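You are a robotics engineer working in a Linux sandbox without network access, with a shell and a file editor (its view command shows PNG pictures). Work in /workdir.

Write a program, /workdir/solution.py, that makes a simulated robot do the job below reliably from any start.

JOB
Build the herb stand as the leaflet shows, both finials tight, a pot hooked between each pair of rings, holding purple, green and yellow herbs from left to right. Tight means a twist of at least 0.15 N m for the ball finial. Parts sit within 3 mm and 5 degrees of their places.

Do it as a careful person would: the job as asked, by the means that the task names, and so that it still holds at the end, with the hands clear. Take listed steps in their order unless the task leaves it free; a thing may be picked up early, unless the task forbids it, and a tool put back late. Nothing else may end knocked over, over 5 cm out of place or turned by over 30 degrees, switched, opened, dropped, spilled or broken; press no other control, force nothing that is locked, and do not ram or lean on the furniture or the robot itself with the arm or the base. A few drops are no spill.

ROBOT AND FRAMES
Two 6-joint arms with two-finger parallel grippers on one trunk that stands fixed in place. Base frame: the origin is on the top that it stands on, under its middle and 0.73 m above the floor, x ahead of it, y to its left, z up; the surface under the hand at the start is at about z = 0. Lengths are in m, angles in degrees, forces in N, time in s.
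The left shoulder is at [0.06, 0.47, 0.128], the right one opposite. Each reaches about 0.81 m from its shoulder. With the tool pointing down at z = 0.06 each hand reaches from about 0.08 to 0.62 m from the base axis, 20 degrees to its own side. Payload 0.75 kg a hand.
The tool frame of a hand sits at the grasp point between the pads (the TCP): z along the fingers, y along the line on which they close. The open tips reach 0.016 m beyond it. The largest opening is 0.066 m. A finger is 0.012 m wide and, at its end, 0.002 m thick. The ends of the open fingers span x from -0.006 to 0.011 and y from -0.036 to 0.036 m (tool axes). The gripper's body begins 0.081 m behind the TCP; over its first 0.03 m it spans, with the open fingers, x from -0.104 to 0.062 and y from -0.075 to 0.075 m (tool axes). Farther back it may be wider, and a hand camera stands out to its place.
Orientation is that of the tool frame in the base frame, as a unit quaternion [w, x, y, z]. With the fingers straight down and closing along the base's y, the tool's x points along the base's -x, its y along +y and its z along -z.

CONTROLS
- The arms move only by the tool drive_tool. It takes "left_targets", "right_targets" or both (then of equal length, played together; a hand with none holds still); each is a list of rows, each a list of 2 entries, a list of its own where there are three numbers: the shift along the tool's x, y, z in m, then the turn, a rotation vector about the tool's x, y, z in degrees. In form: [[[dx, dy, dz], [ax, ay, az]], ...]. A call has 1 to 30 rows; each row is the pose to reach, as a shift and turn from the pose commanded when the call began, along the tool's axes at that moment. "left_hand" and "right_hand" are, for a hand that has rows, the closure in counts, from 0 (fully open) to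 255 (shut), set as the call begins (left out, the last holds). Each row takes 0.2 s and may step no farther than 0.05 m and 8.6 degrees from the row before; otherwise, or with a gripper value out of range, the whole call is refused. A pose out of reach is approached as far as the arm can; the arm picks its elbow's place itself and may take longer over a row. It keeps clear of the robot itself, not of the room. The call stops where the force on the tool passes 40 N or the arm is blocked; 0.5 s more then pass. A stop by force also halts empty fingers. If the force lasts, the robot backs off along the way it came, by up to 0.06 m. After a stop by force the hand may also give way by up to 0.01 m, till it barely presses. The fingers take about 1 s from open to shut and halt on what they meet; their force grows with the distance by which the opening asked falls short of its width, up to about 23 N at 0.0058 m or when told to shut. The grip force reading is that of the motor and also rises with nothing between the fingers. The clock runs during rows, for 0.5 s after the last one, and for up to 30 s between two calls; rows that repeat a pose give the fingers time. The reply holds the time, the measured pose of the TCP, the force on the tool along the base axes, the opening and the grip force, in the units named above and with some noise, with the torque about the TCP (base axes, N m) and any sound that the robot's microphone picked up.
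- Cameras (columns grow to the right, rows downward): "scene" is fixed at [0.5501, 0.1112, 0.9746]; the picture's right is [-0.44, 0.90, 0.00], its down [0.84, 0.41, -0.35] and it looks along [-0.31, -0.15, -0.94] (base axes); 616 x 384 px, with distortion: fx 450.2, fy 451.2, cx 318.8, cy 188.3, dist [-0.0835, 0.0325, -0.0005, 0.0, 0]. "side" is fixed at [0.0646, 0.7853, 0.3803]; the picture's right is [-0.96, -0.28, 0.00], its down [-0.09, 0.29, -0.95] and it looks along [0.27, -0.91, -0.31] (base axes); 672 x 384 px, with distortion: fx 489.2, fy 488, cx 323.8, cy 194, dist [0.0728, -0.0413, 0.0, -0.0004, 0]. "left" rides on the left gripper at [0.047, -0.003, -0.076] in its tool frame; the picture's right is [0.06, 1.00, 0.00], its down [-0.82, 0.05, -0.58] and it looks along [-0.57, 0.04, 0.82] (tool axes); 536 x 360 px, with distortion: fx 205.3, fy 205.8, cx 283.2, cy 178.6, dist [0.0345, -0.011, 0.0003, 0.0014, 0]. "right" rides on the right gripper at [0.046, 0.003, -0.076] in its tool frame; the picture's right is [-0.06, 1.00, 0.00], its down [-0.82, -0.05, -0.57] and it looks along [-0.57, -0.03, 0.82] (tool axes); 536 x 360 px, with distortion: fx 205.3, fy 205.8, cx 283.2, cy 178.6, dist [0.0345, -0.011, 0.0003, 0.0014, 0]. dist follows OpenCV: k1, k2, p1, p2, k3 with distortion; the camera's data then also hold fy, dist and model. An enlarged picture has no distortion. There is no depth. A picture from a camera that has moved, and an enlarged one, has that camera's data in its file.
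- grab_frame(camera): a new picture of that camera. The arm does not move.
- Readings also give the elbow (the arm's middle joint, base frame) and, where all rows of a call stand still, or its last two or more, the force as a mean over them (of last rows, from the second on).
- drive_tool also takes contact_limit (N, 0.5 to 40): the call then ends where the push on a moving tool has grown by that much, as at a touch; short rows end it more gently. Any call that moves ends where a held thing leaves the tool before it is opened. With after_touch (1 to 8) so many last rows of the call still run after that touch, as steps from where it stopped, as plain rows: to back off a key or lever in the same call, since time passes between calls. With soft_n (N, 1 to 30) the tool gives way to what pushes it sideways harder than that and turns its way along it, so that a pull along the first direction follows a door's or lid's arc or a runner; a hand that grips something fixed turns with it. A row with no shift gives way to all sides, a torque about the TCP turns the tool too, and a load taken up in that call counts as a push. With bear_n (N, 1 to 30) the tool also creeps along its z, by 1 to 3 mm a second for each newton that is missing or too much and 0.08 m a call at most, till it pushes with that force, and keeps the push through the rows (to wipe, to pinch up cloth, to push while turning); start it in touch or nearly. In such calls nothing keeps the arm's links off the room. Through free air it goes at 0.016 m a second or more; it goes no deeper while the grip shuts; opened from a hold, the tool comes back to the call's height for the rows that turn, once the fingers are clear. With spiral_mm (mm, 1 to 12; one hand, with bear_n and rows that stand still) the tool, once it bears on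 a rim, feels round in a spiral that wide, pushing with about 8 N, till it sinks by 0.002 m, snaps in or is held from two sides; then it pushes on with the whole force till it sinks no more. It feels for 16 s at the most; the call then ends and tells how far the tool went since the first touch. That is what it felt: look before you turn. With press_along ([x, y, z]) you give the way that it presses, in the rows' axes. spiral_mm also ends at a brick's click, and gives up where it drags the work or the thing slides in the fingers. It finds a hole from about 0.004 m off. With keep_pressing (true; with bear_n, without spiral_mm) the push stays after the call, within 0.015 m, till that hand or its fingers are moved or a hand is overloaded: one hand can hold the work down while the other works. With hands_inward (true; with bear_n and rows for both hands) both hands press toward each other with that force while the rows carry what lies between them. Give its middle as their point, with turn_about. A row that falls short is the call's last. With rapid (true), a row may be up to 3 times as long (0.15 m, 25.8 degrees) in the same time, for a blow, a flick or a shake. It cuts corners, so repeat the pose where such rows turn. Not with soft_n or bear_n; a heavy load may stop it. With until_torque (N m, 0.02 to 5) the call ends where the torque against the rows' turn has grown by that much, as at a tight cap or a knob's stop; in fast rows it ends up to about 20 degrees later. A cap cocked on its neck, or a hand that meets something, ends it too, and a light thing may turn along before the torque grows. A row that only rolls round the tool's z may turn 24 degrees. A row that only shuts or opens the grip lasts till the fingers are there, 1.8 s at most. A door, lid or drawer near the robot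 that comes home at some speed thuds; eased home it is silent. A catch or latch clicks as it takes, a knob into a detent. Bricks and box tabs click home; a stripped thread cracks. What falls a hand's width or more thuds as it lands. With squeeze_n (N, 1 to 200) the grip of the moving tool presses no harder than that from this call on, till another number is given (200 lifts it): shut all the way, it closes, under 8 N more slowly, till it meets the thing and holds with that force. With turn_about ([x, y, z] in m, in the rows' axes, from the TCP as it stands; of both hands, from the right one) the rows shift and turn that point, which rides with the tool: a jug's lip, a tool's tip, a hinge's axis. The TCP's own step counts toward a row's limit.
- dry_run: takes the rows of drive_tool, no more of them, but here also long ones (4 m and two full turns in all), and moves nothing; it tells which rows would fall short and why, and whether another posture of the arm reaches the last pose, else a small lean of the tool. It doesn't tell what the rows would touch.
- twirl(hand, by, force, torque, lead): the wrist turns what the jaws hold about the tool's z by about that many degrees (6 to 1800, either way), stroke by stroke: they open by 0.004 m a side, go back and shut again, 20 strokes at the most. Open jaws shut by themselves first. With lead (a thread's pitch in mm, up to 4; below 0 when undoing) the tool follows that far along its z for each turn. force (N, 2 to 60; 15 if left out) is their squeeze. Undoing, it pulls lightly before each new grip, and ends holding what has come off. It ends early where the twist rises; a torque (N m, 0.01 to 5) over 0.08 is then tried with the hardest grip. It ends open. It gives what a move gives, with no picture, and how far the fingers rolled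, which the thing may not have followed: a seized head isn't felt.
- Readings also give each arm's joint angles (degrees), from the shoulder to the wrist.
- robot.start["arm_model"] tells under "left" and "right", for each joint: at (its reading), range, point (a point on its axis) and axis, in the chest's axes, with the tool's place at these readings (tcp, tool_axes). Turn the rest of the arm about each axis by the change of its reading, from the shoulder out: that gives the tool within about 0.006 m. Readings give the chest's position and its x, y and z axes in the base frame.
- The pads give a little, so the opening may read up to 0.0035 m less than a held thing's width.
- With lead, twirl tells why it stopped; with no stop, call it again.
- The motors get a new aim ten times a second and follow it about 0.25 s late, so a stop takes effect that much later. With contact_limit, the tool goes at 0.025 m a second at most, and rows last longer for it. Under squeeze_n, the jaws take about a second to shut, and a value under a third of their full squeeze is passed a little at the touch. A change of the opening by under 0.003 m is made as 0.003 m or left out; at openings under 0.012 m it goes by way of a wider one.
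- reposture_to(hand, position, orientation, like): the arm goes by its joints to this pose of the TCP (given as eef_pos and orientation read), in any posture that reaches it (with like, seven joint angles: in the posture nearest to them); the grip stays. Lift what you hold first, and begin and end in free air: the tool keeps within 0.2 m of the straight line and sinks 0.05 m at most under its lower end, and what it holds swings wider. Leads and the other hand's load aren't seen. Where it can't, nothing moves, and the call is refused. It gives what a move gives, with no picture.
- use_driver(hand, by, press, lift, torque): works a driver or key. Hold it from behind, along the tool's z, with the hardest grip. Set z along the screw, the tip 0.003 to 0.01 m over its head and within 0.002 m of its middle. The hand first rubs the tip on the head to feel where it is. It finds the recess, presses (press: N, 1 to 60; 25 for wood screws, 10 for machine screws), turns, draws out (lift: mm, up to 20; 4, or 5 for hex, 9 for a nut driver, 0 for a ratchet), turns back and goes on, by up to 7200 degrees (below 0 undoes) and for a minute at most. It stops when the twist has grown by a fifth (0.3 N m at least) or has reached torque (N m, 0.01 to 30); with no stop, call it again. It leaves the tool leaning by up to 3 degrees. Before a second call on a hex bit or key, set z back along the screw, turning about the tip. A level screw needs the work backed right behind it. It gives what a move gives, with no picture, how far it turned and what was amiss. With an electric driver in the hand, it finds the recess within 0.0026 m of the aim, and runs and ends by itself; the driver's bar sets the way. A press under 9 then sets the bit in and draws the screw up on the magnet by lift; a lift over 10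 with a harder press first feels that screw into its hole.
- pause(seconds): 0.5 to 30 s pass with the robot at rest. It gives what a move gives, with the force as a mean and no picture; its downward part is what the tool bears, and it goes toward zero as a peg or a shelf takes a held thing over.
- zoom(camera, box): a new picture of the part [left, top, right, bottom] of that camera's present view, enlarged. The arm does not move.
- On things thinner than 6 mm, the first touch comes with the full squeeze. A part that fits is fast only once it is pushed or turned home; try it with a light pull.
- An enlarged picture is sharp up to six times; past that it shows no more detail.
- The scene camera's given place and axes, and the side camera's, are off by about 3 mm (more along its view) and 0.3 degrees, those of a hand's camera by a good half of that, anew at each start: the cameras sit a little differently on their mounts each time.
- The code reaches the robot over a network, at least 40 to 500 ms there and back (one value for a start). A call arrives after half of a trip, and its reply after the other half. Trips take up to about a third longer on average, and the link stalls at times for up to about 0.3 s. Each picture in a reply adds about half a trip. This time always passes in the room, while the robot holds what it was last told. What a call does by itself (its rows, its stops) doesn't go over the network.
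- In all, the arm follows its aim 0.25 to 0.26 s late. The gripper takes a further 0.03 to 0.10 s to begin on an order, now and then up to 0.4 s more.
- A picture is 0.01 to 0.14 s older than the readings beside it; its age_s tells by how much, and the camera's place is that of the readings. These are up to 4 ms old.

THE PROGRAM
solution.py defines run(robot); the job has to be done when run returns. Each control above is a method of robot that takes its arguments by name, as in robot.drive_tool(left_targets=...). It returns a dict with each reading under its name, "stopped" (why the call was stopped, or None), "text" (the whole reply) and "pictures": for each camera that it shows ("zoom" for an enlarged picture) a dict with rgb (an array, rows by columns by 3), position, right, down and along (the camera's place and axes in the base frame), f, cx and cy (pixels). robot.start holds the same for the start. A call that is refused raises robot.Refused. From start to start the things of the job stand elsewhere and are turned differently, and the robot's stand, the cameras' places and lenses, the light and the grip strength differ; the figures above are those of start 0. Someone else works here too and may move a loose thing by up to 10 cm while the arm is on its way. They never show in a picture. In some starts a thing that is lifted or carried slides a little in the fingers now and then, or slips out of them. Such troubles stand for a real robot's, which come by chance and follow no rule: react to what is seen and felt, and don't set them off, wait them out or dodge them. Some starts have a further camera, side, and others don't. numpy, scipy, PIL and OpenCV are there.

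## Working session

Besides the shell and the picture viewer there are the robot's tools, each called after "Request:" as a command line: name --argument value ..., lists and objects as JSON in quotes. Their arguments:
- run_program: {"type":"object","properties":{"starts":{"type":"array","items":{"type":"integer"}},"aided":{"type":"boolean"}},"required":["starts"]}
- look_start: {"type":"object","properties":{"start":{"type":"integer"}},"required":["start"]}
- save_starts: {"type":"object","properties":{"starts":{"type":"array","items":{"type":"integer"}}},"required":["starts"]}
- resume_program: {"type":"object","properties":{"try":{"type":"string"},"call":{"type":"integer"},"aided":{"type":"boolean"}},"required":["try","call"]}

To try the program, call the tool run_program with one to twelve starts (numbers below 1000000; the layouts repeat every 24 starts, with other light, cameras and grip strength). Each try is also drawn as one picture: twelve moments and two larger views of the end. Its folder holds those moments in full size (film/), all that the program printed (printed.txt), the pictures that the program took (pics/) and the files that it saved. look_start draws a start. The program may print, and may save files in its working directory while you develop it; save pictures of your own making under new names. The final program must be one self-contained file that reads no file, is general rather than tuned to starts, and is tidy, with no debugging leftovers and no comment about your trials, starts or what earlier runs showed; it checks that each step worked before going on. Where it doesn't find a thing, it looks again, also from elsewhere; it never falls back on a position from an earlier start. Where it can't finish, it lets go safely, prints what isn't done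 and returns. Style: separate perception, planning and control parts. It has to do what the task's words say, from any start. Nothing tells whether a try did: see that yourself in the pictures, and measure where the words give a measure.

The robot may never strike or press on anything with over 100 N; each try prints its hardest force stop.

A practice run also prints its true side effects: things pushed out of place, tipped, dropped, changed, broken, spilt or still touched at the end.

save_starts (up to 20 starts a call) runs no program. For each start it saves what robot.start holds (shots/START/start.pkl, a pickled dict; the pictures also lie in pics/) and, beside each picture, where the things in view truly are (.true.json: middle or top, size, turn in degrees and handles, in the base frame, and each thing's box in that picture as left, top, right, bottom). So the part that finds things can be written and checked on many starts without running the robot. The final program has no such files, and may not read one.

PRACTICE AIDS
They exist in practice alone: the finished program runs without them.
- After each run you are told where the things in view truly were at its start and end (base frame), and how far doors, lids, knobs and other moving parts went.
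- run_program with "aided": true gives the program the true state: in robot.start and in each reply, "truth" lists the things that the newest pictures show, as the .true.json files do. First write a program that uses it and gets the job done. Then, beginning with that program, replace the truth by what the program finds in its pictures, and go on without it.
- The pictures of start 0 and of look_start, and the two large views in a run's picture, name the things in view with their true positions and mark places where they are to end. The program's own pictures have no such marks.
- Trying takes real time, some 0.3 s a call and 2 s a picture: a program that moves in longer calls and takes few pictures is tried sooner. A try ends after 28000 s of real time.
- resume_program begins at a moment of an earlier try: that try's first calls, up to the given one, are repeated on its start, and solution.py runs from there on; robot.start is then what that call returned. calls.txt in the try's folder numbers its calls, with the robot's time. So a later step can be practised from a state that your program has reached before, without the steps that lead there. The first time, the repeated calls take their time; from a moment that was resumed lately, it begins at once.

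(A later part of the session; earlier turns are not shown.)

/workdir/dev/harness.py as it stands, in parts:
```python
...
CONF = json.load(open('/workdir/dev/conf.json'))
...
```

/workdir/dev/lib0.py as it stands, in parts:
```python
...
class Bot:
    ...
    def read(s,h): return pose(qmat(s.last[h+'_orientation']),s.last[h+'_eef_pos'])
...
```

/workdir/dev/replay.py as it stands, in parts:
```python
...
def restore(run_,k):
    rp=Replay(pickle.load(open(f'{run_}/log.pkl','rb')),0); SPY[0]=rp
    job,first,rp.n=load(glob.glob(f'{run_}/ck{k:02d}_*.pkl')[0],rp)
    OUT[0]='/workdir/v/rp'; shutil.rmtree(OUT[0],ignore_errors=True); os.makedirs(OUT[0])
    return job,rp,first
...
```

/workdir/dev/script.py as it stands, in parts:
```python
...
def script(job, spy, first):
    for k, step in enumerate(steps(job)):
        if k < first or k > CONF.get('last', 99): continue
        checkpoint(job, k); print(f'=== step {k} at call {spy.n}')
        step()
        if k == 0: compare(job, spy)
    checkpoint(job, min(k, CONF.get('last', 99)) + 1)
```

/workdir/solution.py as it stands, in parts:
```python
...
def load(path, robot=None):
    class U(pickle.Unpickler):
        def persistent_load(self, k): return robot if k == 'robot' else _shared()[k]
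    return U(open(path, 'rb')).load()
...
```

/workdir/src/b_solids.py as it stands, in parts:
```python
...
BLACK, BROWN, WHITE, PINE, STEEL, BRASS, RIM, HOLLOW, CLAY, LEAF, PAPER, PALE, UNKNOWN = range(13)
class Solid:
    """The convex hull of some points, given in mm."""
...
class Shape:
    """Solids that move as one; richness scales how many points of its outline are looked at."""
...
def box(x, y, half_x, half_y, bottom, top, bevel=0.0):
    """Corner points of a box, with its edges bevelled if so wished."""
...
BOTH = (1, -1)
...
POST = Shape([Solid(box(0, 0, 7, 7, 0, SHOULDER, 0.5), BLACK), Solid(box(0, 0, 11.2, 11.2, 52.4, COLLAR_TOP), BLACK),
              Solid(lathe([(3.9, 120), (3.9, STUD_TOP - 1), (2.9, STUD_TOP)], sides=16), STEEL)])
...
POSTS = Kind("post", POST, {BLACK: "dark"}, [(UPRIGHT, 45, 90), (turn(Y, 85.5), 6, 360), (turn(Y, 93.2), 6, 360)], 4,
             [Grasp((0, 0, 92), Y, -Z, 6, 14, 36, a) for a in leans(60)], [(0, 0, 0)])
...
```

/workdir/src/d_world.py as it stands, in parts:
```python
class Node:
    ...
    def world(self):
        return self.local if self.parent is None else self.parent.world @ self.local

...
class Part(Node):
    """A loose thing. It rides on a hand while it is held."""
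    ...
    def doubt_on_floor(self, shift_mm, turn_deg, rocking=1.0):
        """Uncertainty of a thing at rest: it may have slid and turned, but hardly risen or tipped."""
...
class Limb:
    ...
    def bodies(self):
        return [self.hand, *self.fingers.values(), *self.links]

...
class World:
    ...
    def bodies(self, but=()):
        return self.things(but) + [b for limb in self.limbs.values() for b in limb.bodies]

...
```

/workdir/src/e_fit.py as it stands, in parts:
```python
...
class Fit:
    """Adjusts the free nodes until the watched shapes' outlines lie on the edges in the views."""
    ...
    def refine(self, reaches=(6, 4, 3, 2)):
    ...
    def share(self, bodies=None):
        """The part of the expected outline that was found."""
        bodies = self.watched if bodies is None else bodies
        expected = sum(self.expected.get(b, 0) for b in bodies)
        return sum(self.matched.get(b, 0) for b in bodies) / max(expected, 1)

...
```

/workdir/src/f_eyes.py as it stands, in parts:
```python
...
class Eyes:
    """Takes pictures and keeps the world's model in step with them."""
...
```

```bash
cd /workdir; cat src/i_job.py dev/harness.py dev/script.py dev/replay.py dev/moves.py
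```

```text
# ======================================================================================
# The job
# ======================================================================================

KIT = {POSTS: 2, PLATES: 1, SQUARE_RAILS: 1, ROUND_RAILS: 1, POTS: 3, HERBS: 3, FINIALS: 2}


class Seat:
    """Where a part belongs. Its gates are the heights over that place at which the part has to pass an opening."""

    def __init__(self, name, kind, base, local, gates, mates=(), tolerance=0.3):
        self.name, self.kind, self.base, self.local, self.mates = name, kind, base, local, list(mates)
        self.gates, self.tolerance = [g * MM for g in gates], tolerance * MM
        self.part, self.spin = None, np.eye(4)

    def where(self):
        return self.base.world @ self.local

    def tool(self, part, height):
        """The tool's pose with the held part at a height over this place."""
        return shifted(self.where() @ self.spin, Z * height) @ inverse(part.local)

    def place(self):
        top = self.gates[0] + 0.012
        return Place(self.where(), [Z * top, Z * top / 2], self.kind is FINIALS)


class RailSeat(Seat):
    """A rail's place: across the tops of the posts, at a height along them."""

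    def where(self):
        a, b = (apply(post.world, Z * (SHOULDER + 10) * MM) * [1, 1, 0] for post in self.mates)
        return pose((a + b) / 2, turn(Z, heading(a - b) - 90)) @ self.local


class Job:
    def __init__(self, robot):
        self.robot, self.world = robot, World(robot.start)
        self.eyes, self.planner = Eyes(robot, self.world), Planner(self.world)
        self.arms = {hand: Arm(robot, self.world, self.planner, hand) for hand in HANDS}

    # ---- finding things

    def park(self, hand):
        goal = pose((0.34, SIDE[hand] * 0.45, 0.3), pointing_down())
        if apart(self.arms[hand].pose, goal)[0] > 0.04:
            self.arms[hand].travel(goal, WIDEST)

    def over(self, x, y, z, yaw=0.0, lean=0.0):
        return self.world.board.world @ pose((x, y, z), pointing_down(yaw, lean))

    def survey(self):
        world, eyes = self.world, self.eyes
        eyes.find_mounts()
        for hand in HANDS:
            self.park(hand)
        if not eyes.find_board("scene"):
            raise Trouble("the foot is not to be seen")
        view = eyes.shoot("scene")
        eyes.find_leaflet([view])
        homes = [(POSTS, (HOLDER_X, s * HOLDER_Y, BOARD_TOP)) for s in BOTH] + [(PLATES, (PLATE_HOLDER_X, 0, BOARD_TOP))]
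        for kind, home in homes:
            part = Part(kind, world.board.world @ pose(np.array(home) * MM))
            part.doubt_on_floor(0.5, 1)
            world.parts.append(part)
            if not eyes.follow([view], part):
                world.parts.remove(part)
        for kind, count in KIT.items():
            rail = kind in RAILS
            if len(world.of_kind(kind)) < count:
                near = apply(world.board.world, (-0.125 if rail else 0, 0, 0))
                eyes.spot("scene", view, kind, count - len(world.of_kind(kind)), near, 0.13 if rail else 0.7)
        for hand in HANDS:
            s = SIDE[hand]
            for goal in (self.over(-0.08, s * 0.14, 0.23), self.over(-0.03, s * 0.2, 0.24, -s * 90, s * 0)):
                self.arms[hand].travel(goal)
                eyes.look([hand])
            self.park(hand)
        herbs = world.of_kind(HERBS)
        for order in [max(itertools.permutations(herbs), key=lambda o: o[0].bloom["purple"] + o[2].bloom["yellow"])] if len(herbs) == 3 else []:
            for herb, colour in zip(order, ("purple", "green", "yellow")):
                herb.colour = colour

    # ---- handling

    def around(self, part, margin=0.012):
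        return apply(part.world, part.shape.middle + (part.shape.high - part.shape.low + 2 * margin) / 2 * box(0, 0, 1, 1, -1, 1))

    def pick(self, arm, part, grasp, start):
        """Takes a part up. Gives False if it was found elsewhere, so that the plan has to be made anew."""
        limb, kind = arm.limb, part.kind
        part.local = part.local @ self.planner.rate(part, start, [arm.name], [grasp])[arm.name, grasp][1]
        planned, back = part.world, pose(-Z * standoff(kind, grasp))
        arm.travel(planned @ grasp.tool @ back, grasp.opening)
        part.doubt_on_floor(2.5, 1 if kind in RAILS else 4, 2)
        if part not in self.eyes.look([arm.name], [part], self.around(part)):
            raise Trouble(f"the {part.name} is not where it was")
        if apart(planned, part.world)[0] > 0.008 or apart(planned, part.world)[1] > 15:
            return False
        arm.slide(part.world @ grasp.tool @ back)
        arm.slide(part.world @ grasp.tool @ pose(-Z * 0.004))
        part.doubt_on_floor(1, 0.3 if kind in RAILS else 2, 1.5)
        if part not in self.eyes.look([arm.name], [part]):
            arm.slide(arm.pose @ back)
            raise Trouble(f"the {part.name} is not between the fingers")
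        arm.settle(part.world @ grasp.tool, [grasp.point], 0.6 * MM)
        arm.grip(0.0)
        print("gripped", part.name, round(limb.gap * 1000, 1), arm.reply[arm.name + "_finger_force"])
        if not grasp.width - 0.012 < limb.gap < grasp.width + 0.006:
            arm.grip(grasp.opening)
            arm.slide(arm.pose @ back)
            raise Trouble(f"the fingers closed to {limb.gap * 1000:.0f} mm on the {part.name}")
        part.ride_on(limb.hand)
        part.grasp, limb.held = grasp, part
        off = twist_to(pose(grasp.point), part.local @ grasp.tool @ pose(grasp.point)) * [1, 0, 1, 0, 1, 0]
        part.local = nudge(pose(grasp.point), off) @ pose(-grasp.point) @ inverse(grasp.tool)
        arm.slide(shifted(arm.pose, start.way[0]), 0.01)
        self.check_hold(arm)
        return True

    def check_hold(self, arm, scale=1.0, also=(), close_up=None):
        part = arm.limb.held
        part.doubt_in_hand(scale)
        return part in self.eyes.look([arm.name], [part, *also], close_up)

    def let_go(self, arm):
        part, limb = arm.limb.held, arm.limb
        grasp = part.grasp
        part.ride_on(None)
        part.grasp = limb.held = None
        arm.grip(grasp.opening)
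        arm.slide(arm.limb.true_pose(arm.wanted) @ pose(-Z * standoff(part.kind, grasp)))

    def put_down(self, arm, part, place):
        at = place.at @ self.planner.rate(part, place, [arm.name], [part.grasp])[arm.name, part.grasp][1]
        arm.travel(shifted(at, Z * 0.012) @ inverse(part.local))
        self.check_hold(arm)
        arm.settle(shifted(at, Z * 0.004) @ inverse(part.local), [part.grasp.point], 1.2 * MM)
        arm.slide(shifted(at, -Z * 0.0005) @ inverse(part.local), 0.004, 0)
        self.let_go(arm)
        part.local = at
        part.doubt_on_floor(2, 4, 2)
        if part not in self.eyes.look([arm.name], [part]):
            raise Trouble(f"the {part.name} did not stay where it was put")

    def align(self, arm, part, seat, height):
        """Brings a held part to just over its seat, by eye."""
        for round_ in range(5):
            keys = apply(part.world, part.kind.keys)
            close_up = np.concatenate([k + box(0, 0, 0.03, 0.03, -0.025, 0.04) for k in keys])
            for mate in seat.mates:
                mate.doubt_on_floor(0.25, 0.5)
            if not self.check_hold(arm, 1.0 if round_ == 0 else 0.4, seat.mates, close_up):
                raise Trouble(f"the {part.name} is not to be seen in the hand")
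            goal, keys = seat.tool(part, height), apply(part.local, part.kind.keys)
            print(f"   align miss {arm.miss(goal, keys) * 1000:.2f}")
            if arm.miss(goal, keys) < seat.tolerance:
                return
            arm.settle(goal, keys, 0.7 * seat.tolerance)

    def lower(self, arm, part, seat, height, speed=0.004):
        """Lowers a held part to a height over its seat; gives by how much the hand stayed above that."""
        goal = seat.tool(part, height)
        arm.slide(goal, speed, 0)
        off = apply(arm.pose, part.grasp.point) - apply(goal, part.grasp.point)
        keys = apply(part.local, part.kind.keys)
        print(f"   lower to {height * 1000:.0f}: off {off * 1000} keys {((apply(arm.pose, keys) - apply(goal, keys))[:, :2] * 1000).round(2).tolist()} F {arm.reply[arm.name + '_ft_force']}")
        return off[2]

    def insert(self, arm, part, seat):
        seat.spin = np.eye(4)
        seat.spin = self.planner.rate(part, seat.place(), [arm.name], [part.grasp])[arm.name, part.grasp][1]
        arm.travel(seat.tool(part, seat.gates[0] + 0.012))
        for attempt in range(4):
            self.align(arm, part, seat, seat.gates[0] + 0.003)
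            if all(self.lower(arm, part, seat, gate - 0.007) < 0.003 for gate in seat.gates):
                break
            arm.slide(seat.tool(part, seat.gates[0] + 0.006), 0.008)
        else:
            raise Trouble(f"the {part.name} would not go in")
        self.lower(arm, part, seat, 0.004, 0.008)
        self.lower(arm, part, seat, -0.002)
        self.let_go(arm)
        part.ride_on(self.world.foot)
        part.local = inverse(self.world.foot.world) @ seat.where() @ seat.spin
        part.doubt(part.world, (1, 1, 3), 1.5)
        if part in self.eyes.look([arm.name], [part], self.around(part)):
            print("   seated off", twist_to(seat.where() @ seat.spin, part.world) * [1e3, 1e3, 1e3, 57, 57, 57])
        part.seat, seat.part = seat, part

    def install(self, part, seat):
        for _ in range(6):
            start, goal = Place(part.world, [Z * (0.045 if part.kind is POSTS else 0.03)]), seat.place()
            leg = self.planner.route(part, start, goal)
            if leg is None:
                raise Trouble(f"no grasp brings the {part.name} to its place")
            hand, grasp, place = leg
            print(f"{part.name} -> {seat.name}: {hand} lean {grasp.lean}", "direct" if place is goal else f"via {place.at[:3, 3] * 1000} tilt {angle_between(place.at[:3, 2], Z):.0f}")
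            self.park(OTHER[hand])
            if self.pick(self.arms[hand], part, grasp, start):
                if place is goal:
                    return self.insert(self.arms[hand], part, seat)
                self.put_down(self.arms[hand], part, place)

# ---------------- dev harness (never in the final file) ----------------
import pickle, sys, os, time, glob, traceback, json, io
np.set_printoptions(linewidth=200, suppress=True, precision=2)
CONF = json.load(open('/workdir/dev/conf.json'))
_SHARED = {}
def _shared():
    if not _SHARED:
        for n, v in list(globals().items()):
            if isinstance(v, (Shape, Kind)): _SHARED[n] = v
            if isinstance(v, Kind):
                for i, g in enumerate(v.grasps): _SHARED[f'{n}.g{i}'] = g
        for s in BOTH: _SHARED[f'FINGER{s}'] = FINGERS[s]
        for n, v in list(globals().items()):
            if isinstance(v, type) and v.__module__ == Node.__module__: _SHARED['class ' + n] = v
    return _SHARED
def dump(obj, path):
    ids = {id(v): k for k, v in _shared().items()}
    class P(pickle.Pickler):
        def persistent_id(self, o):
            if isinstance(o, Spy): return 'robot'
            return ids.get(id(o))
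    with open(path, 'wb') as f: P(f, 2).dump(obj)
def load(path, robot=None):
    class U(pickle.Unpickler):
        def persistent_load(self, k): return robot if k == 'robot' else _shared()[k]
    return U(open(path, 'rb')).load()
class Spy:
    def __init__(s, robot):
        s.r, s.start, s.n, s.log, s.truth, s.t = robot, robot.start, 0, [], robot.start.get('truth'), robot.start.get('t', 0)
        s.Refused = robot.Refused; s.real = {}
    def __getattr__(s, name):
        def call(**kw):
            t0 = time.time(); r = getattr(s.r, name)(**kw); s.n += 1; s.real[name] = s.real.get(name, 0) + time.time() - t0
            s.t = r.get('t', s.t)
            rec = dict(r)
            if r.get('pictures'):
                rec['pictures'] = {c: dict(p, rgb=cv2.imencode('.png', np.asarray(p['rgb']), [cv2.IMWRITE_PNG_COMPRESSION, 1])[1]) for c, p in r['pictures'].items()}
            s.log.append((s.n, name, kw, rec))
            if r.get('stopped') or name not in ('drive_tool', 'zoom', 'grab_frame') or 'sound' in r.get('text', ''):
                txt = ' | '.join(l for l in r.get('text', '').split('\n') if not l.startswith(('left_', 'right_', 'chest', 't:', 'left joints', 'right joints')))
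                print(f'   [{s.n}] {name}: {txt[:420]}')
            return r
        return call
class Replay(Spy):
    def __init__(s, log, n):
        s.all = {e[0]: e for e in log}; s.n = n; s.Refused = KeyError; s.t = 0; s.truth = None; s.real = {}
    def __getattr__(s, name):
        def call(**kw):
            s.n += 1; _, was, _, r = s.all[s.n]
            assert was == name, f'replay diverged at {s.n}: {was} vs {name}'
            r = dict(r)
            if r.get('pictures'): r['pictures'] = {c: dict(p, rgb=cv2.imdecode(p['rgb'], 1)) for c, p in r['pictures'].items()}
            return r
        return call
def overlay(fit, k=0, scale=1.0):
    v = fit.views[k]; im = cv2.resize((255 * (v.rgb / 255) ** .7).astype(np.uint8), None, fx=scale, fy=scale, interpolation=cv2.INTER_CUBIC); n = 0
    for o in getattr(fit, 'outlines', []):
        m = len(o.points)
        if o.view is v:
            for p, l, t in zip(v.project(o._world()[0])[0], fit.left[n:n + m], fit.trust[n:n + m]):
                cv2.circle(im, tuple(np.round(((p + .5) * scale - .5) * 8).astype(int)), 8, (0, 255, 0) if (t > .25 and abs(l) < 1.2) else (255, 0, 0), -1, cv2.LINE_AA, 3)
        n += m
    return im
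def fmt(t):
    return f'{np.round(t[:3, 3] * 1000, 1)} r{np.round(rotvec(t[:3, :3]) / DEG, 1)}'
OUT = ['.']; LASTFIT = [None]; SPY = [None]
_refine = Fit.refine
def _refine2(self, *a, **k):
    LASTFIT[0] = self; return _refine(self, *a, **k)
Fit.refine = _refine2
def save_fit(fit, tag):
    os.makedirs(OUT[0] + '/ov', exist_ok=True)
    for k in range(len(fit.views)): cv2.imwrite(f'{OUT[0]}/ov/{SPY[0].n:03d}_{tag}{k}.jpg', overlay(fit, k)[..., ::-1], [cv2.IMWRITE_JPEG_QUALITY, 90])
_look = Eyes.look
def _look2(self, hands, focus=(), close_up=None, **kw):
    h0 = {h: self.world.limbs[h].hand.world for h in hands}; p0 = {p: p.local for p in focus}; LASTFIT[0] = None
    seen = _look(self, hands, focus, close_up, **kw); fit = LASTFIT[0]
    s = f'   [{SPY[0].n}] look'
    for h in hands: s += f' {h[0]} d%.1f/%.2f' % (apart(h0[h], self.world.limbs[h].hand.world)[0] * 1000, apart(h0[h], self.world.limbs[h].hand.world)[1])
    if fit is not None:
        s += f' marks {fit.share([self.world.board, self.world.foot]):.2f}'
        for p in focus: s += f' | {p.name} ' + (f'{fit.share([p]):.2f}/{fit.expected.get(p)} d%.1f/%.1f' % (np.linalg.norm(apply(p0[p], p.shape.middle) - apply(p.local, p.shape.middle)) * 1000, apart(p0[p], p.local)[1]) if p in seen else 'UNSEEN')
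        save_fit(fit, 'look')
    print(s); return seen
Eyes.look = _look2
_recognise = recognise
def recognise(views, kind, guesses, bodies, *a, **k):
    part, share = _recognise(views, kind, guesses, bodies, *a, **k)
    if kind is not POTS or len(guesses) < 6:
        print(f'   [{SPY[0].n}] recognise {kind.name} {share:.2f}', '' if part is None else f'{np.round(part.middle * 1000)} tilt {angle_between(part.world[:3, 2], Z):.0f} head {heading(part.world[:3, 0]):.0f}')
        if part is not None:
            cov = part.cov; part.cov = spread(.001, .001); save_fit(Fit(views, bodies + [part], [part], [part]).refine((2,)), 'rec'); part.cov = cov
    return part, share
exec(open('/workdir/dev/script.py').read())
def run(robot):
    real_out = sys.stdout; sys.stdout = open('dev.txt', 'w', buffering=1)
    spy = Spy(robot); SPY[0] = spy; t0 = time.time(); job = None; first = 0
    try:
        if robot.start.get('t', 0) > 0.5 or not robot.start.get('arm_model') or CONF.get('force_resume'):
            job, first, spy.n = load(CONF['resume'], spy); print('resumed', CONF['resume'])
        else:
            job = Job(spy)
        script(job, spy, first)
    except Exception:
        traceback.print_exc(file=sys.stdout)
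    finally:
        pickle.dump(spy.log, open('log.pkl', 'wb'))
        print(f'calls {spy.n} t {spy.t} real {time.time() - t0:.0f}', {k: round(v) for k, v in spy.real.items()})
        sys.stdout.close(); sys.stdout = real_out
def checkpoint(job, k):
    if OUT[0] == '.': dump((job, k, SPY[0].n), f'ck{k:02d}_{SPY[0].n}.pkl')
def compare(job, spy):
    w = job.world
    if not spy.truth: return
    T = {t['name']: t for t in spy.truth}; f = np.array(T['herb stand foot']['centre']) * [1, 1, 0]; off = w.board.world[:3, 3] - f
    print('anchor off', off * 1000, heading(w.board.world[:3, 0]), 'leaflet', None if w.leaflet is None else (w.leaflet.world[:2, 3] - off[:2] - T['leaflet']['centre'][:2]) * 1000)
    for p in w.parts:
        t = min(spy.truth, key=lambda t: np.linalg.norm(p.middle - off - t['centre']))
        print('  ', p.name, '~', t['name'], np.round((p.middle - off - t['centre']) * 1000, 1), 'yaw', round(wrap(heading(p.world[:3, 0]) - t['yaw'] - 90)) if p.kind in (POTS, SQUARE_RAILS, ROUND_RAILS) else '', 'tilt', round(angle_between(p.world[:3, 2], Z)), t['tilt'], {k: round(v, 2) for k, v in (getattr(p, 'bloom', None) or {}).items()} or '')
def at(x, y, z): return pose(np.array([x, y, z]) * MM)
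def steps(job):
    w = job.world
    near = lambda kind, p: min((q for q in w.of_kind(kind) if q.seat is None), key=lambda q: np.linalg.norm(q.middle - p[:3, 3]))
    def do(seat): job.install(near(seat.kind, seat.where()), seat)
    posts = lambda: sorted(w.of_kind(POSTS), key=lambda p: -p.middle[1])
    yield job.survey
    for s in BOTH: yield lambda: do(Seat('socket', POSTS, w.foot, at(SOCKET_X, s * SOCKET_Y, FOOT_TOP), [SOCKET_TOP - FOOT_TOP]))
    yield lambda: do(Seat('slot', PLATES, w.foot, at(SLOT_X, 0, FOOT_TOP), [SLOT_TOP - FOOT_TOP]))
    yield lambda: do(RailSeat('collars', SQUARE_RAILS, w.foot, at(0, 0, FOOT_TOP + COLLAR_TOP + 8), [STUD_TOP - COLLAR_TOP, SHOULDER - COLLAR_TOP], posts(), .4))
    yield lambda: do(RailSeat('studs', ROUND_RAILS, w.foot, at(0, 0, FOOT_TOP + SHOULDER + 8), [STUD_TOP - SHOULDER], posts(), .4))
def script(job, spy, first):
    for k, step in enumerate(steps(job)):
        if k < first or k > CONF.get('last', 99): continue
        checkpoint(job, k); print(f'=== step {k} at call {spy.n}')
        step()
        if k == 0: compare(job, spy)
    checkpoint(job, min(k, CONF.get('last', 99)) + 1)
"""replay.py RUN [checkpoint number]: runs the current code on the recorded replies"""
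import sys,glob,os,shutil
for f in sorted(glob.glob('/workdir/src/*.py'))+['/workdir/dev/harness.py']: exec(compile(open(f).read(),f,'exec'))
def restore(run_,k):
    rp=Replay(pickle.load(open(f'{run_}/log.pkl','rb')),0); SPY[0]=rp
    job,first,rp.n=load(glob.glob(f'{run_}/ck{k:02d}_*.pkl')[0],rp)
    OUT[0]='/workdir/v/rp'; shutil.rmtree(OUT[0],ignore_errors=True); os.makedirs(OUT[0])
    return job,rp,first
if __name__=='__main__' and len(sys.argv)>1 and 'replay' in sys.argv[0]:
    job,rp,first=restore(sys.argv[1],int(sys.argv[2]))
    if len(sys.argv)>3: CONF['last']=int(sys.argv[3])
    script(job,rp,first)
import sys; sys.argv=['x']+sys.argv[1:]
exec(open('/workdir/dev/replay.py').read())
job,rp,first=restore(sys.argv[1],int(sys.argv[2])); a,b=int(sys.argv[3]),int(sys.argv[4])
_run=Arm.run
def run2(self,path,learn=1.0,**o):
    sag=self.sag.copy(); want=path[-1]
    try: _run(self,path,learn,**o)
    finally:
        if a<=rp.n<=b: print(f'      [{rp.n}] n={len(path)} dq {self.limb.q-want} drag {self.drag} d {(self.limb.read[:3,3]-self.limb.kin.forward(want)[:3,3])*1000} F {self.reply[self.name+"_ft_force"]}')
Arm.run=run2
try: script(job,rp,first)
except Exception as e: print(repr(e))
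```

View /workdir/v/m.png

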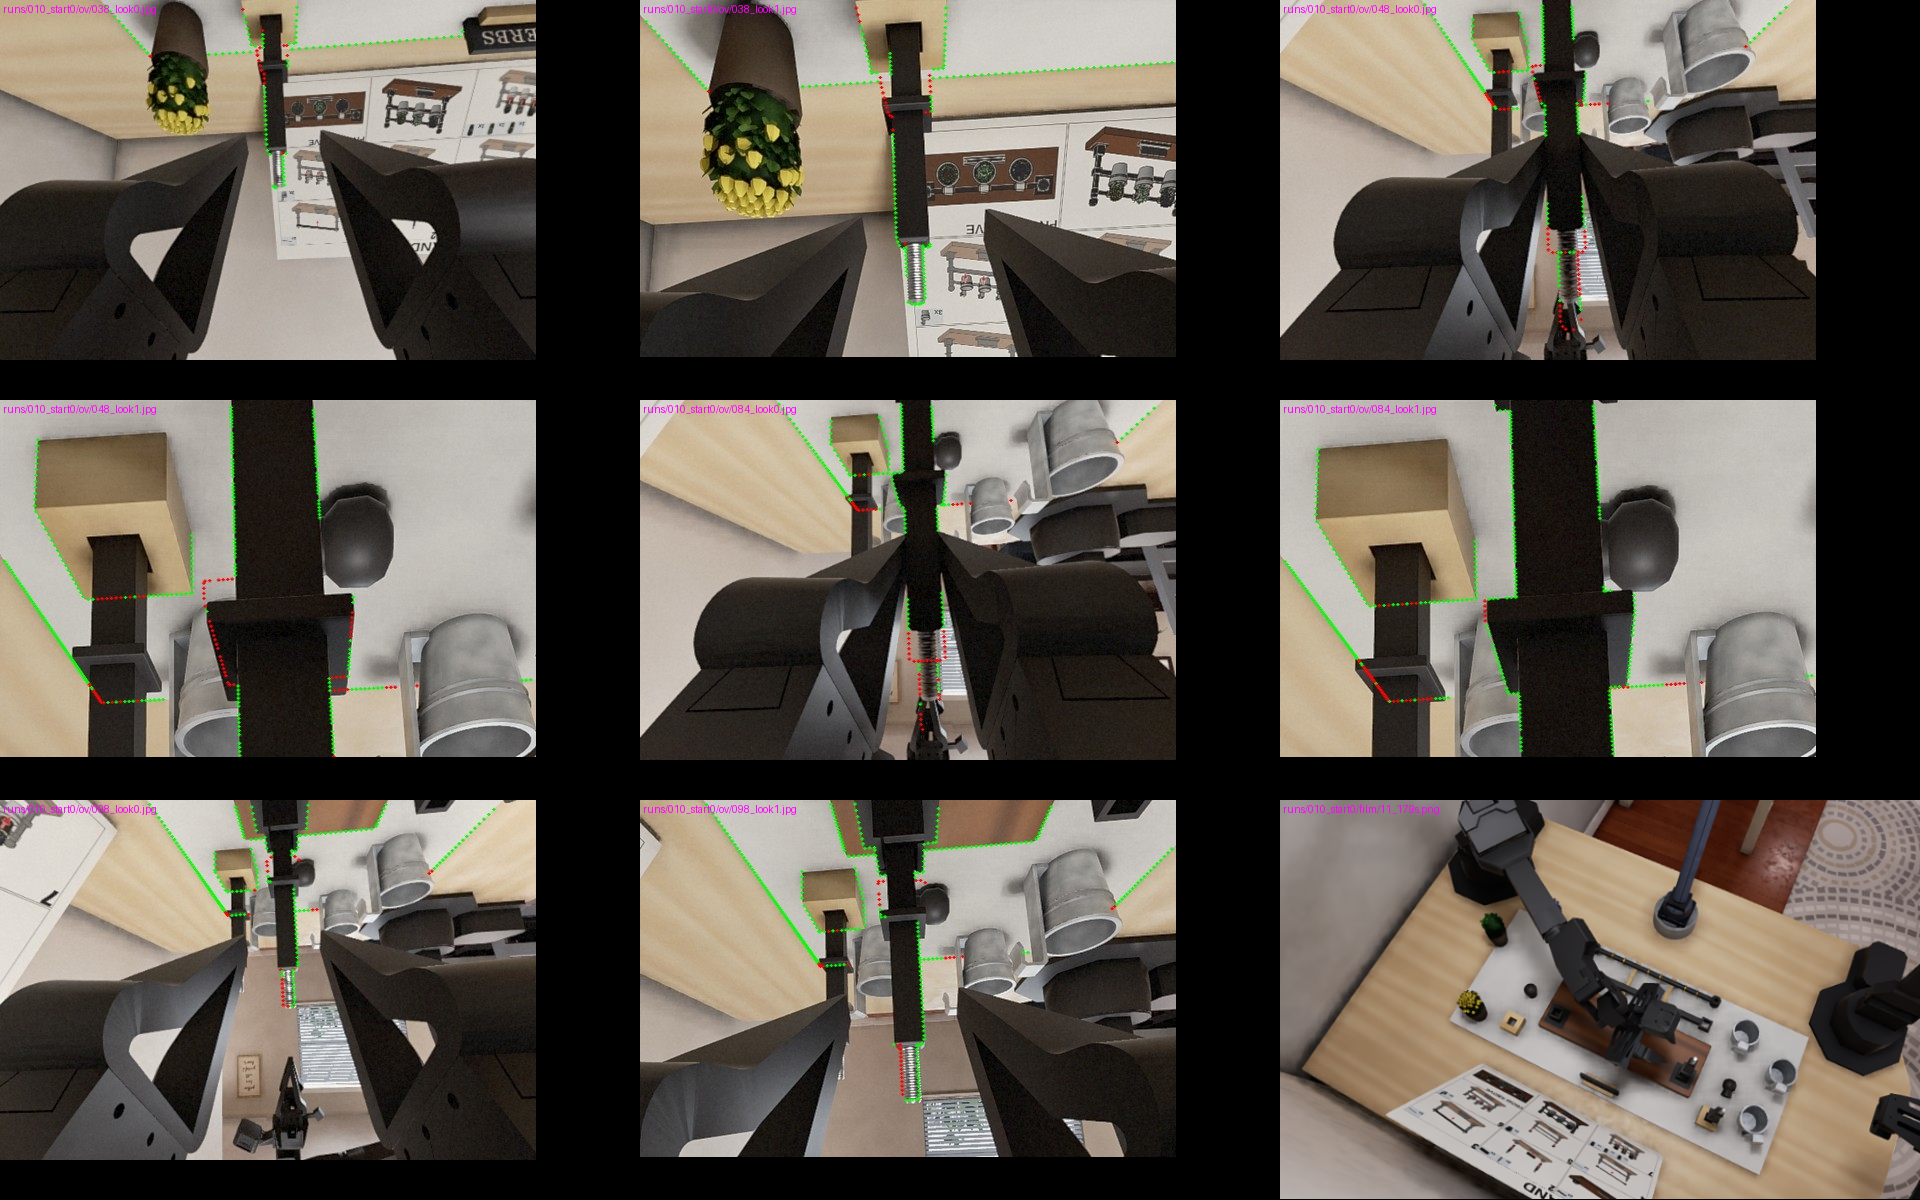

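```bash
cd /workdir; ls runs; ls runs/010_start0 runs/010_start0/film; cat runs/010_start0/dev.txt | cut -c1-220 | tail -60; cat dev/conf.json
```

```text
002_start0
004_start24
005_start24
006_start2
006_start24
006_start5
007_start24
008_start5
009_start0
009_start6
009_start7
010_start0
runs/010_start0:
calls.txt
ck00_0.pkl
ck01_35.pkl
ck02_98.pkl
dev.txt
film
film.png
log.pkl
ov
pics
printed.txt
solution.py

runs/010_start0/film:
00_0s.png
01_7s.png
02_23s.png
03_39s.png
04_52s.png
05_74s.png
06_89s.png
07_109s.png
08_125s.png
09_140s.png
10_166s.png
11_179s.png
   [14] recognise round rail 0.20 [198. -70.  24.] tilt 3 head -180
   [15] recognise round rail 0.13 [192. 113.  16.] tilt 5 head 5
   [16] recognise round rail 0.22 [198.  84.  24.] tilt 3 head -180
   [17] recognise pot 0.79 [247. 332.  49.] tilt 1 head 0
   [18] recognise pot 0.80 [203. 237.  49.] tilt 0 head 1
   [19] recognise pot 0.90 [357. 316.  50.] tilt 0 head 21
   [20] recognise herb 0.80 [ 129. -248.   59.] tilt 0 head -0
   [21] recognise herb 0.85 [ 217. -343.   59.] tilt 0 head 0
   [22] recognise herb 0.31 [ 109. -267.   22.] tilt 86 head -140
   [23] recognise herb 0.79 [ 391. -292.   59.] tilt 1 head -0
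   [24] recognise finial 0.73 [302. 251.  22.] tilt 83 head 180
   [25] recognise finial 0.94 [ 297. -213.   27.] tilt 2 head -0
   [27] look l d8.4/3.55 marks 0.86
   [29] look l d1.1/0.24 marks 0.90
   [32] look r d17.2/2.87 marks 0.89
   [34] look r d2.3/0.09 marks 0.90
anchor off [-13.6   -5.96   0.  ] 0.08856805314224882 leaflet [-0.41 -0.09]
   post ~ square post [ 0.7  0.2 -0. ] yaw  tilt 0 0 
   name plate ~ square rail [ 2.  -4.2  0.1] yaw  tilt 2 0 
   square rail ~ round rail [ 2.3 -0.9 -0.1] yaw -180 tilt 5 11 
   pot ~ hanging pot [0.  1.  0.2] yaw 0 tilt 1 0 
   pot ~ hanging pot [0.2 0.9 0.2] yaw 1 tilt 0 0 
   pot ~ hanging pot [1.  0.7 1.3] yaw 0 tilt 0 0 
   purple herb ~ purple lavender bunch [ 0.8  0.4 -0.6] yaw  tilt 0 0 {'purple': 0.81, 'yellow': 0.0}
   green herb ~ green basil bunch [ 1.3  0.7 -0.6] yaw  tilt 0 0 {'purple': 0.0, 'yellow': 0.0}
   yellow herb ~ yellow camomile bunch [ 1.3  1.4 -0.5] yaw  tilt 1 0 {'purple': 0.0, 'yellow': 0.69}
   finial ~ ball finial [-0.8  0.3  0.5] yaw  tilt 83 87 
   finial ~ ball finial [ 0.6  0.8 -0.3] yaw  tilt 2 0 
=== step 1 at call 35
post -> socket: right lean -45 direct
   [38] look r d1.0/0.09 marks 0.96 | post 0.76/133 d2.7/2.0
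   [41] look r d0.8/0.17 marks 1.00 | post 0.78/127 d1.7/1.3
gripped post 13.4 23.3
   [45] look r d0.3/0.06 marks 1.00 | post 0.76/128 d0.6/0.6
   [48] look r d1.2/0.25 marks 0.79 | post 0.71/274 d5.0/2.2
   align miss 2.72
   [57] look r d0.3/0.14 marks 0.82 | post 0.85/239 d3.2/1.2
   align miss 1.60
   [66] look r d0.7/0.11 marks 0.77 | post 0.87/260 d0.1/1.0
   align miss 1.20
   [75] look r d0.4/0.15 marks 0.81 | post 0.83/250 d0.1/0.2
   align miss 1.28
   [84] look r d0.6/0.14 marks 0.74 | post 0.86/273 d0.1/1.0
   align miss 1.20
   lower to 21: off [ 0.08 -0.08  0.33] keys [[0.46, -0.09]] F [-1.5, -3.7, -0.3]
   lower to 4: off [0.3  2.09 8.11] keys [[0.64, 3.58]] F [1.8, 4.4, 7.1]
   lower to -2: off [ 0.63  2.81 14.15] keys [[0.92, 5.12]] F [0.6, 1.6, 9.1]
   [98] look r d0.3/0.09 marks 0.94 | post 0.70/129 d1.4/4.2
   seated off [-0.48 -0.35 -1.19  0.13  0.02 -4.13]
=== step 2 at call 98
Traceback (most recent call last):
  File "solution.py", line 1704, in run
    script(job, spy, first)
    ~~~~~~^^^^^^^^^^^^^^^^^
  File "<string>", line 24, in script
  File "<string>", line 16, in <lambda>
  File "<string>", line 13, in do
  File "<string>", line 12, in <lambda>
ValueError: min() iterable argument is empty
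calls 98 t 178.8 real 217 {'drive_tool': 110, 'grab_frame': 15, 'zoom': 40}
{}
```

```bash
cd /workdir; for d in runs/009_* runs/006_*; do stat -c '%n %y' $d/solution.py $d/log.pkl $d/film.png; done; cat dev/dims.json | head -c 1500; echo; python3 - <<'E'
import json,glob
for s in (0,1,2,5):
    f=sorted(glob.glob(f'/workdir/shots/{s}/**/*scene*.true.json',recursive=True))[0]
    d=json.load(open(f))
    d=d if isinstance(d,list) else d.get('things',d)
    for t in d:
        if any(k in t['name'] for k in ('post','rail')): print(s,{k:v for k,v in t.items() if k not in('box',)})
E
```

```text
runs/009_start0/solution.py 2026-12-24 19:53:55.038344812 +0000
runs/009_start0/log.pkl 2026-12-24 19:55:08.194143442 +0000
runs/009_start0/film.png 1970-01-01 00:00:00.000000000 +0000
runs/009_start6/solution.py 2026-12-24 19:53:54.922953189 +0000
runs/009_start6/log.pkl 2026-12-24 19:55:16.262076001 +0000
runs/009_start6/film.png 1970-01-01 00:00:00.000000000 +0000
runs/009_start7/solution.py 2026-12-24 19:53:55.124675287 +0000
runs/009_start7/log.pkl 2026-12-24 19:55:13.710075908 +0000
runs/009_start7/film.png 1970-01-01 00:00:00.000000000 +0000
runs/006_start2/solution.py 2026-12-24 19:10:24.932951356 +0000
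runs/006_start2/log.pkl 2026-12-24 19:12:22.693981940 +0000
runs/006_start2/film.png 1970-01-01 00:00:00.000000000 +0000
runs/006_start24/solution.py 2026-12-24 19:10:24.560429499 +0000
runs/006_start24/log.pkl 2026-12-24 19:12:34.045982354 +0000
runs/006_start24/film.png 1970-01-01 00:00:00.000000000 +0000
runs/006_start5/solution.py 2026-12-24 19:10:23.265500386 +0000
runs/006_start5/log.pkl 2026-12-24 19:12:18.441981784 +0000
runs/006_start5/film.png 1970-01-01 00:00:00.000000000 +0000
{"fx": 60.04, "fy": 175, "fz": 28.2, "fb": 8.27, "fbev": 2.48, "sx": 25.02, "sy": 145.05, "sw": 12.56, "sz": 56.08, "sbev": 0.44, "pw": 22.01, "lx": -37.53, "lw": 7.07, "ll": 49.89, "lz": 39.44, "hx": 80, "hy": 225, "hw": 19.9, "hz": 33.0, "nx": 115, "nw": 12.34, "nl": 34.74, "nz": 19.86, "by": 44.08, "bw": 5.07, "b0": -169.56, "b1": -80.04, "bz": 17.76, "Bx": -20, "Bw": 154.82, "Bl": 360, "Bz": 8, "postw": 7.01, "postz": 128.99, "pbev": 0.51, "colw": 11.39, "col0": 52.45, "col1": 55.94, "studr": 3.86, "studz": 156, "ew": 11.91, "eh": 7.82, "ey": 145, "barw": 6.04, "barh": 7.21, "rr": 10.94, "rh": 8.03, "rbar": 5.88, "ringr": 7.78, "ring0": 13.95, "ring1": 73.92, "ring2": 102.05, "plw": 2.96, "pll": 42.87, "plh": 36}
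0 {'name': 'square post', 'centre': [0.39, -0.208, 0.086], 'size': [0.022, 0.022, 0.156], 'yaw': -90.0, 'tilt': 0, 'foot_top_z': [0.008, 0.164]}
0 {'name': 'square rail', 'centre': [0.214, 0.017, 0.026], 'size': [0.314, 0.024, 0.016], 'yaw': -90.0, 'tilt': 0, 'foot_top_z': [0.018, 0.034]}
0 {'name': 'round rail', 'centre': [0.156, 0.017, 0.024], 'size': [0.312, 0.022, 0.016], 'yaw': -90.0, 'tilt': 11, 'foot_top_z': [0.014, 0.034]}
0 {'name': 'square post', 'centre': [0.39, 0.242, 0.086], 'size': [0.022, 0.022, 0.156], 'yaw': -90.0, 'tilt': 0, 'foot_top_z': [0.008, 0.164]}
1 {'name': 'square post', 'centre': [0.34, -0.258, 0.086], 'size': [0.022, 0.022, 0.156], 'yaw': -90.0, 'tilt': 0, 'foot_top_z': [0.008, 0.164]}
1 {'name': 'square rail', 'centre': [0.154, -0.06, 0.026], 'size': [0.314, 0.024, 0.016], 'yaw': 88.0, 'tilt': 0, 'foot_top_z': [0.018, 0.034]}
1 {'name': 'round rail', 'centre': [0.106, -0.033, 0.024], 'size': [0.312, 0.022, 0.016], 'yaw': -90.0, 'tilt': 11, 'foot_top_z': [0.014, 0.034]}
1 {'name': 'square post', 'centre': [0.34, 0.192, 0.086], 'size': [0.022, 0.022, 0.156], 'yaw': -90.0, 'tilt': 0, 'foot_top_z': [0.008, 0.164]}
2 {'name': 'square post', 'centre': [0.44, -0.258, 0.086], 'size': [0.022, 0.022, 0.156], 'yaw': -90.0, 'tilt': 0, 'foot_top_z': [0.008, 0.164]}
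2 {'name': 'square rail', 'centre': [0.264, -0.033, 0.026], 'size': [0.314, 0.024, 0.016], 'yaw': -90.0, 'tilt': 0, 'foot_top_z': [0.018, 0.034]}
2 {'name': 'round rail', 'centre': [0.206, -0.033, 0.024], 'size': [0.312, 0.022, 0.016], 'yaw': -90.0, 'tilt': 11, 'foot_top_z': [0.014, 0.034]}
2 {'name': 'square post', 'centre': [0.44, 0.192, 0.086], 'size': [0.022, 0.022, 0.156], 'yaw': -90.0, 'tilt': 0, 'foot_top_z': [0.008, 0.164]}
5 {'name': 'square post', 'centre': [0.39, -0.208, 0.086], 'size': [0.022, 0.022, 0.156], 'yaw': -90.0, 'tilt': 0, 'foot_top_z': [0.008, 0.164]}
5 {'name': 'square rail', 'centre': [0.214, 0.017, 0.026], 'size': [0.314, 0.024, 0.016], 'yaw': -90.0, 'tilt': 0, 'foot_top_z': [0.018, 0.034]}
5 {'name': 'round rail', 'centre': [0.156, 0.017, 0.024], 'size': [0.312, 0.022, 0.016], 'yaw': -90.0, 'tilt': 11, 'foot_top_z': [0.014, 0.034]}
5 {'name': 'square post', 'centre': [0.39, 0.242, 0.086], 'size': [0.022, 0.022, 0.156], 'yaw': -90.0, 'tilt': 0, 'foot_top_z': [0.008, 0.164]}
```

```bash
cd /workdir; cat > dev/t5.py <<'E'
import sys; sys.argv=['x']
exec(open('/workdir/dev/replay.py').read())
job,rp,first=restore('runs/010_start0',1)
_l=Eyes.look; store=[]
def l2(self,hands,focus=(),close_up=None,**k):
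    s=_l(self,hands,focus,close_up,**k)
    if rp.n in (38,41,98):
        p=focus[0]; w=self.world
        for name,mk in (('collar',lambda z:Solid(box(0,0,11.2,11.2,z-3.6,z),BLACK)),):
            out=[]
            for z in np.arange(52,70,1.0):
                sh=Shape([POST.solids[0],mk(z),POST.solids[2]]); old=p.shape; p.shape=sh
                loc,cov=p.local,p.cov; p.doubt_on_floor(1,2,2)
                f=Fit(self.latest,w.bodies(),[p],[p]).refine((4,3,2)); out.append((z,round(f.share(),2)))
                p.local,p.cov,p.shape=loc,cov,old
            print(rp.n,name,out)
    return s
Eyes.look=l2
try: script(job,rp,first)
except Exception as e: print(repr(e))
E
python3 dev/t5.py 2>&1 | grep -E "collar|Error"; ls runs/010_start0/pics | head -40 | tr '\n' ' '
```

```text
38 collar [(np.float64(52.0), 0.73), (np.float64(53.0), 0.75), (np.float64(54.0), 0.74), (np.float64(55.0), 0.74), (np.float64(56.0), 0.79), (np.float64(57.0), 0.81), (np.float64(58.0), 0.8), (np.float64(59.0), 0.8), (np.float64(60.0), 0.81), (np.float64(61.0), 0.83), (np.float64(62.0), 0.83), (np.float64(63.0), 0.83), (np.float64(64.0), 0.87), (np.float64(65.0), 0.97), (np.float64(66.0), 0.99), (np.float64(67.0), 0.99), (np.float64(68.0), 0.98), (np.float64(69.0), 0.98)]
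41 collar [(np.float64(52.0), 0.77), (np.float64(53.0), 0.74), (np.float64(54.0), 0.76), (np.float64(55.0), 0.78), (np.float64(56.0), 0.76), (np.float64(57.0), 0.75), (np.float64(58.0), 0.79), (np.float64(59.0), 0.79), (np.float64(60.0), 0.8), (np.float64(61.0), 0.79), (np.float64(62.0), 0.8), (np.float64(63.0), 0.85), (np.float64(64.0), 0.91), (np.float64(65.0), 0.95), (np.float64(66.0), 0.96), (np.float64(67.0), 0.97), (np.float64(68.0), 0.95), (np.float64(69.0), 0.83)]
98 collar [(np.float64(52.0), 0.65), (np.float64(53.0), 0.65), (np.float64(54.0), 0.71), (np.float64(55.0), 0.65), (np.float64(56.0), 0.64), (np.float64(57.0), 0.75), (np.float64(58.0), 0.68), (np.float64(59.0), 0.67), (np.float64(60.0), 0.71), (np.float64(61.0), 0.65), (np.float64(62.0), 0.68), (np.float64(63.0), 0.69), (np.float64(64.0), 0.69), (np.float64(65.0), 0.79), (np.float64(66.0), 0.8), (np.float64(67.0), 0.77), (np.float64(68.0), 0.81), (np.float64(69.0), 0.84)]
ValueError('min() iterable argument is empty')
000_left.json 000_left.png 000_right.json 000_right.png 000_scene.json 000_scene.png 000_side.json 000_side.png 004_scene.json 004_scene.png 005_scene.json 005_scene.png 006_zoom.json 006_zoom.png 007_zoom.json 007_zoom.png 009_zoom.json 009_zoom.png 011_zoom.json 011_zoom.png 013_zoom.json 013_zoom.png 014_zoom.json 014_zoom.png 016_zoom.json 016_zoom.png 017_zoom.json 017_zoom.png 019_zoom.json 019_zoom.png 020_zoom.json 020_zoom.png 021_zoom.json 021_zoom.png 022_zoom.json 022_zoom.png 023_zoom.json 023_zoom.png 024_zoom.json 024_zoom.png 
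```

```bash
cd /workdir; cat > dev/t5.py <<'E'
import sys; sys.argv=['x']
exec(open('/workdir/dev/replay.py').read())
for run_ in ('runs/010_start0','runs/009_start6','runs/009_start7'):
  job,rp,first=restore(run_,0)
  _l=globals().setdefault('_l0',Eyes.look)
  def l2(self,hands,focus=(),close_up=None,**k):
    s=_l(self,hands,focus,close_up,**k); w=self.world
    if not focus:
      for sgn in BOTH:
        out=[]
        for z in np.arange(52,72,2.0):
            p=Part(POSTS,w.board.world@at(80,sgn*225,8)); p.shape=Shape([POST.solids[0],Solid(box(0,0,11.2,11.2,z-3.6,z),BLACK),POST.solids[2]]); p.doubt_on_floor(1,2,2)
            f=Fit(self.latest,[b for b in w.bodies() if getattr(b,'kind',0) is not POSTS]+[p],[p],[p]).refine((4,3,2)); out.append(f'{z:.0f}:{f.share():.2f}')
        if f.expected.get(p,0)>20: print('collar',run_,rp.n,sgn,f.expected[p],' '.join(out))
    return s
  Eyes.look=l2
  CONF['last']=0
  try: script(job,rp,first)
  except Exception as e: print(repr(e))
E
python3 dev/t5.py 2>&1 | grep -E "collar|Error"
```

```text
collar runs/010_start0 27 1 37 52:0.74 54:0.71 56:0.72 58:0.74 60:0.76 62:0.74 64:0.82 66:0.95 68:0.97 70:0.95
collar runs/010_start0 29 1 30 52:0.87 54:0.90 56:0.89 58:0.93 60:0.91 62:0.88 64:0.86 66:1.00 68:1.00 70:1.00
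collar runs/010_start0 32 -1 34 52:0.78 54:0.78 56:0.78 58:0.76 60:0.81 62:0.78 64:0.86 66:0.97 68:0.97 70:0.94
collar runs/010_start0 34 1 24 52:0.76 54:0.79 56:0.79 58:0.71 60:0.67 62:0.58 64:0.67 66:0.70 68:0.71 70:0.83
collar runs/010_start0 34 -1 29 52:0.84 54:0.85 56:0.92 58:0.85 60:0.85 62:0.85 64:0.85 66:0.93 68:0.93 70:0.97
AssertionError('replay diverged at 31: drive_tool vs zoom')
AssertionError('replay diverged at 34: zoom vs drive_tool')
```

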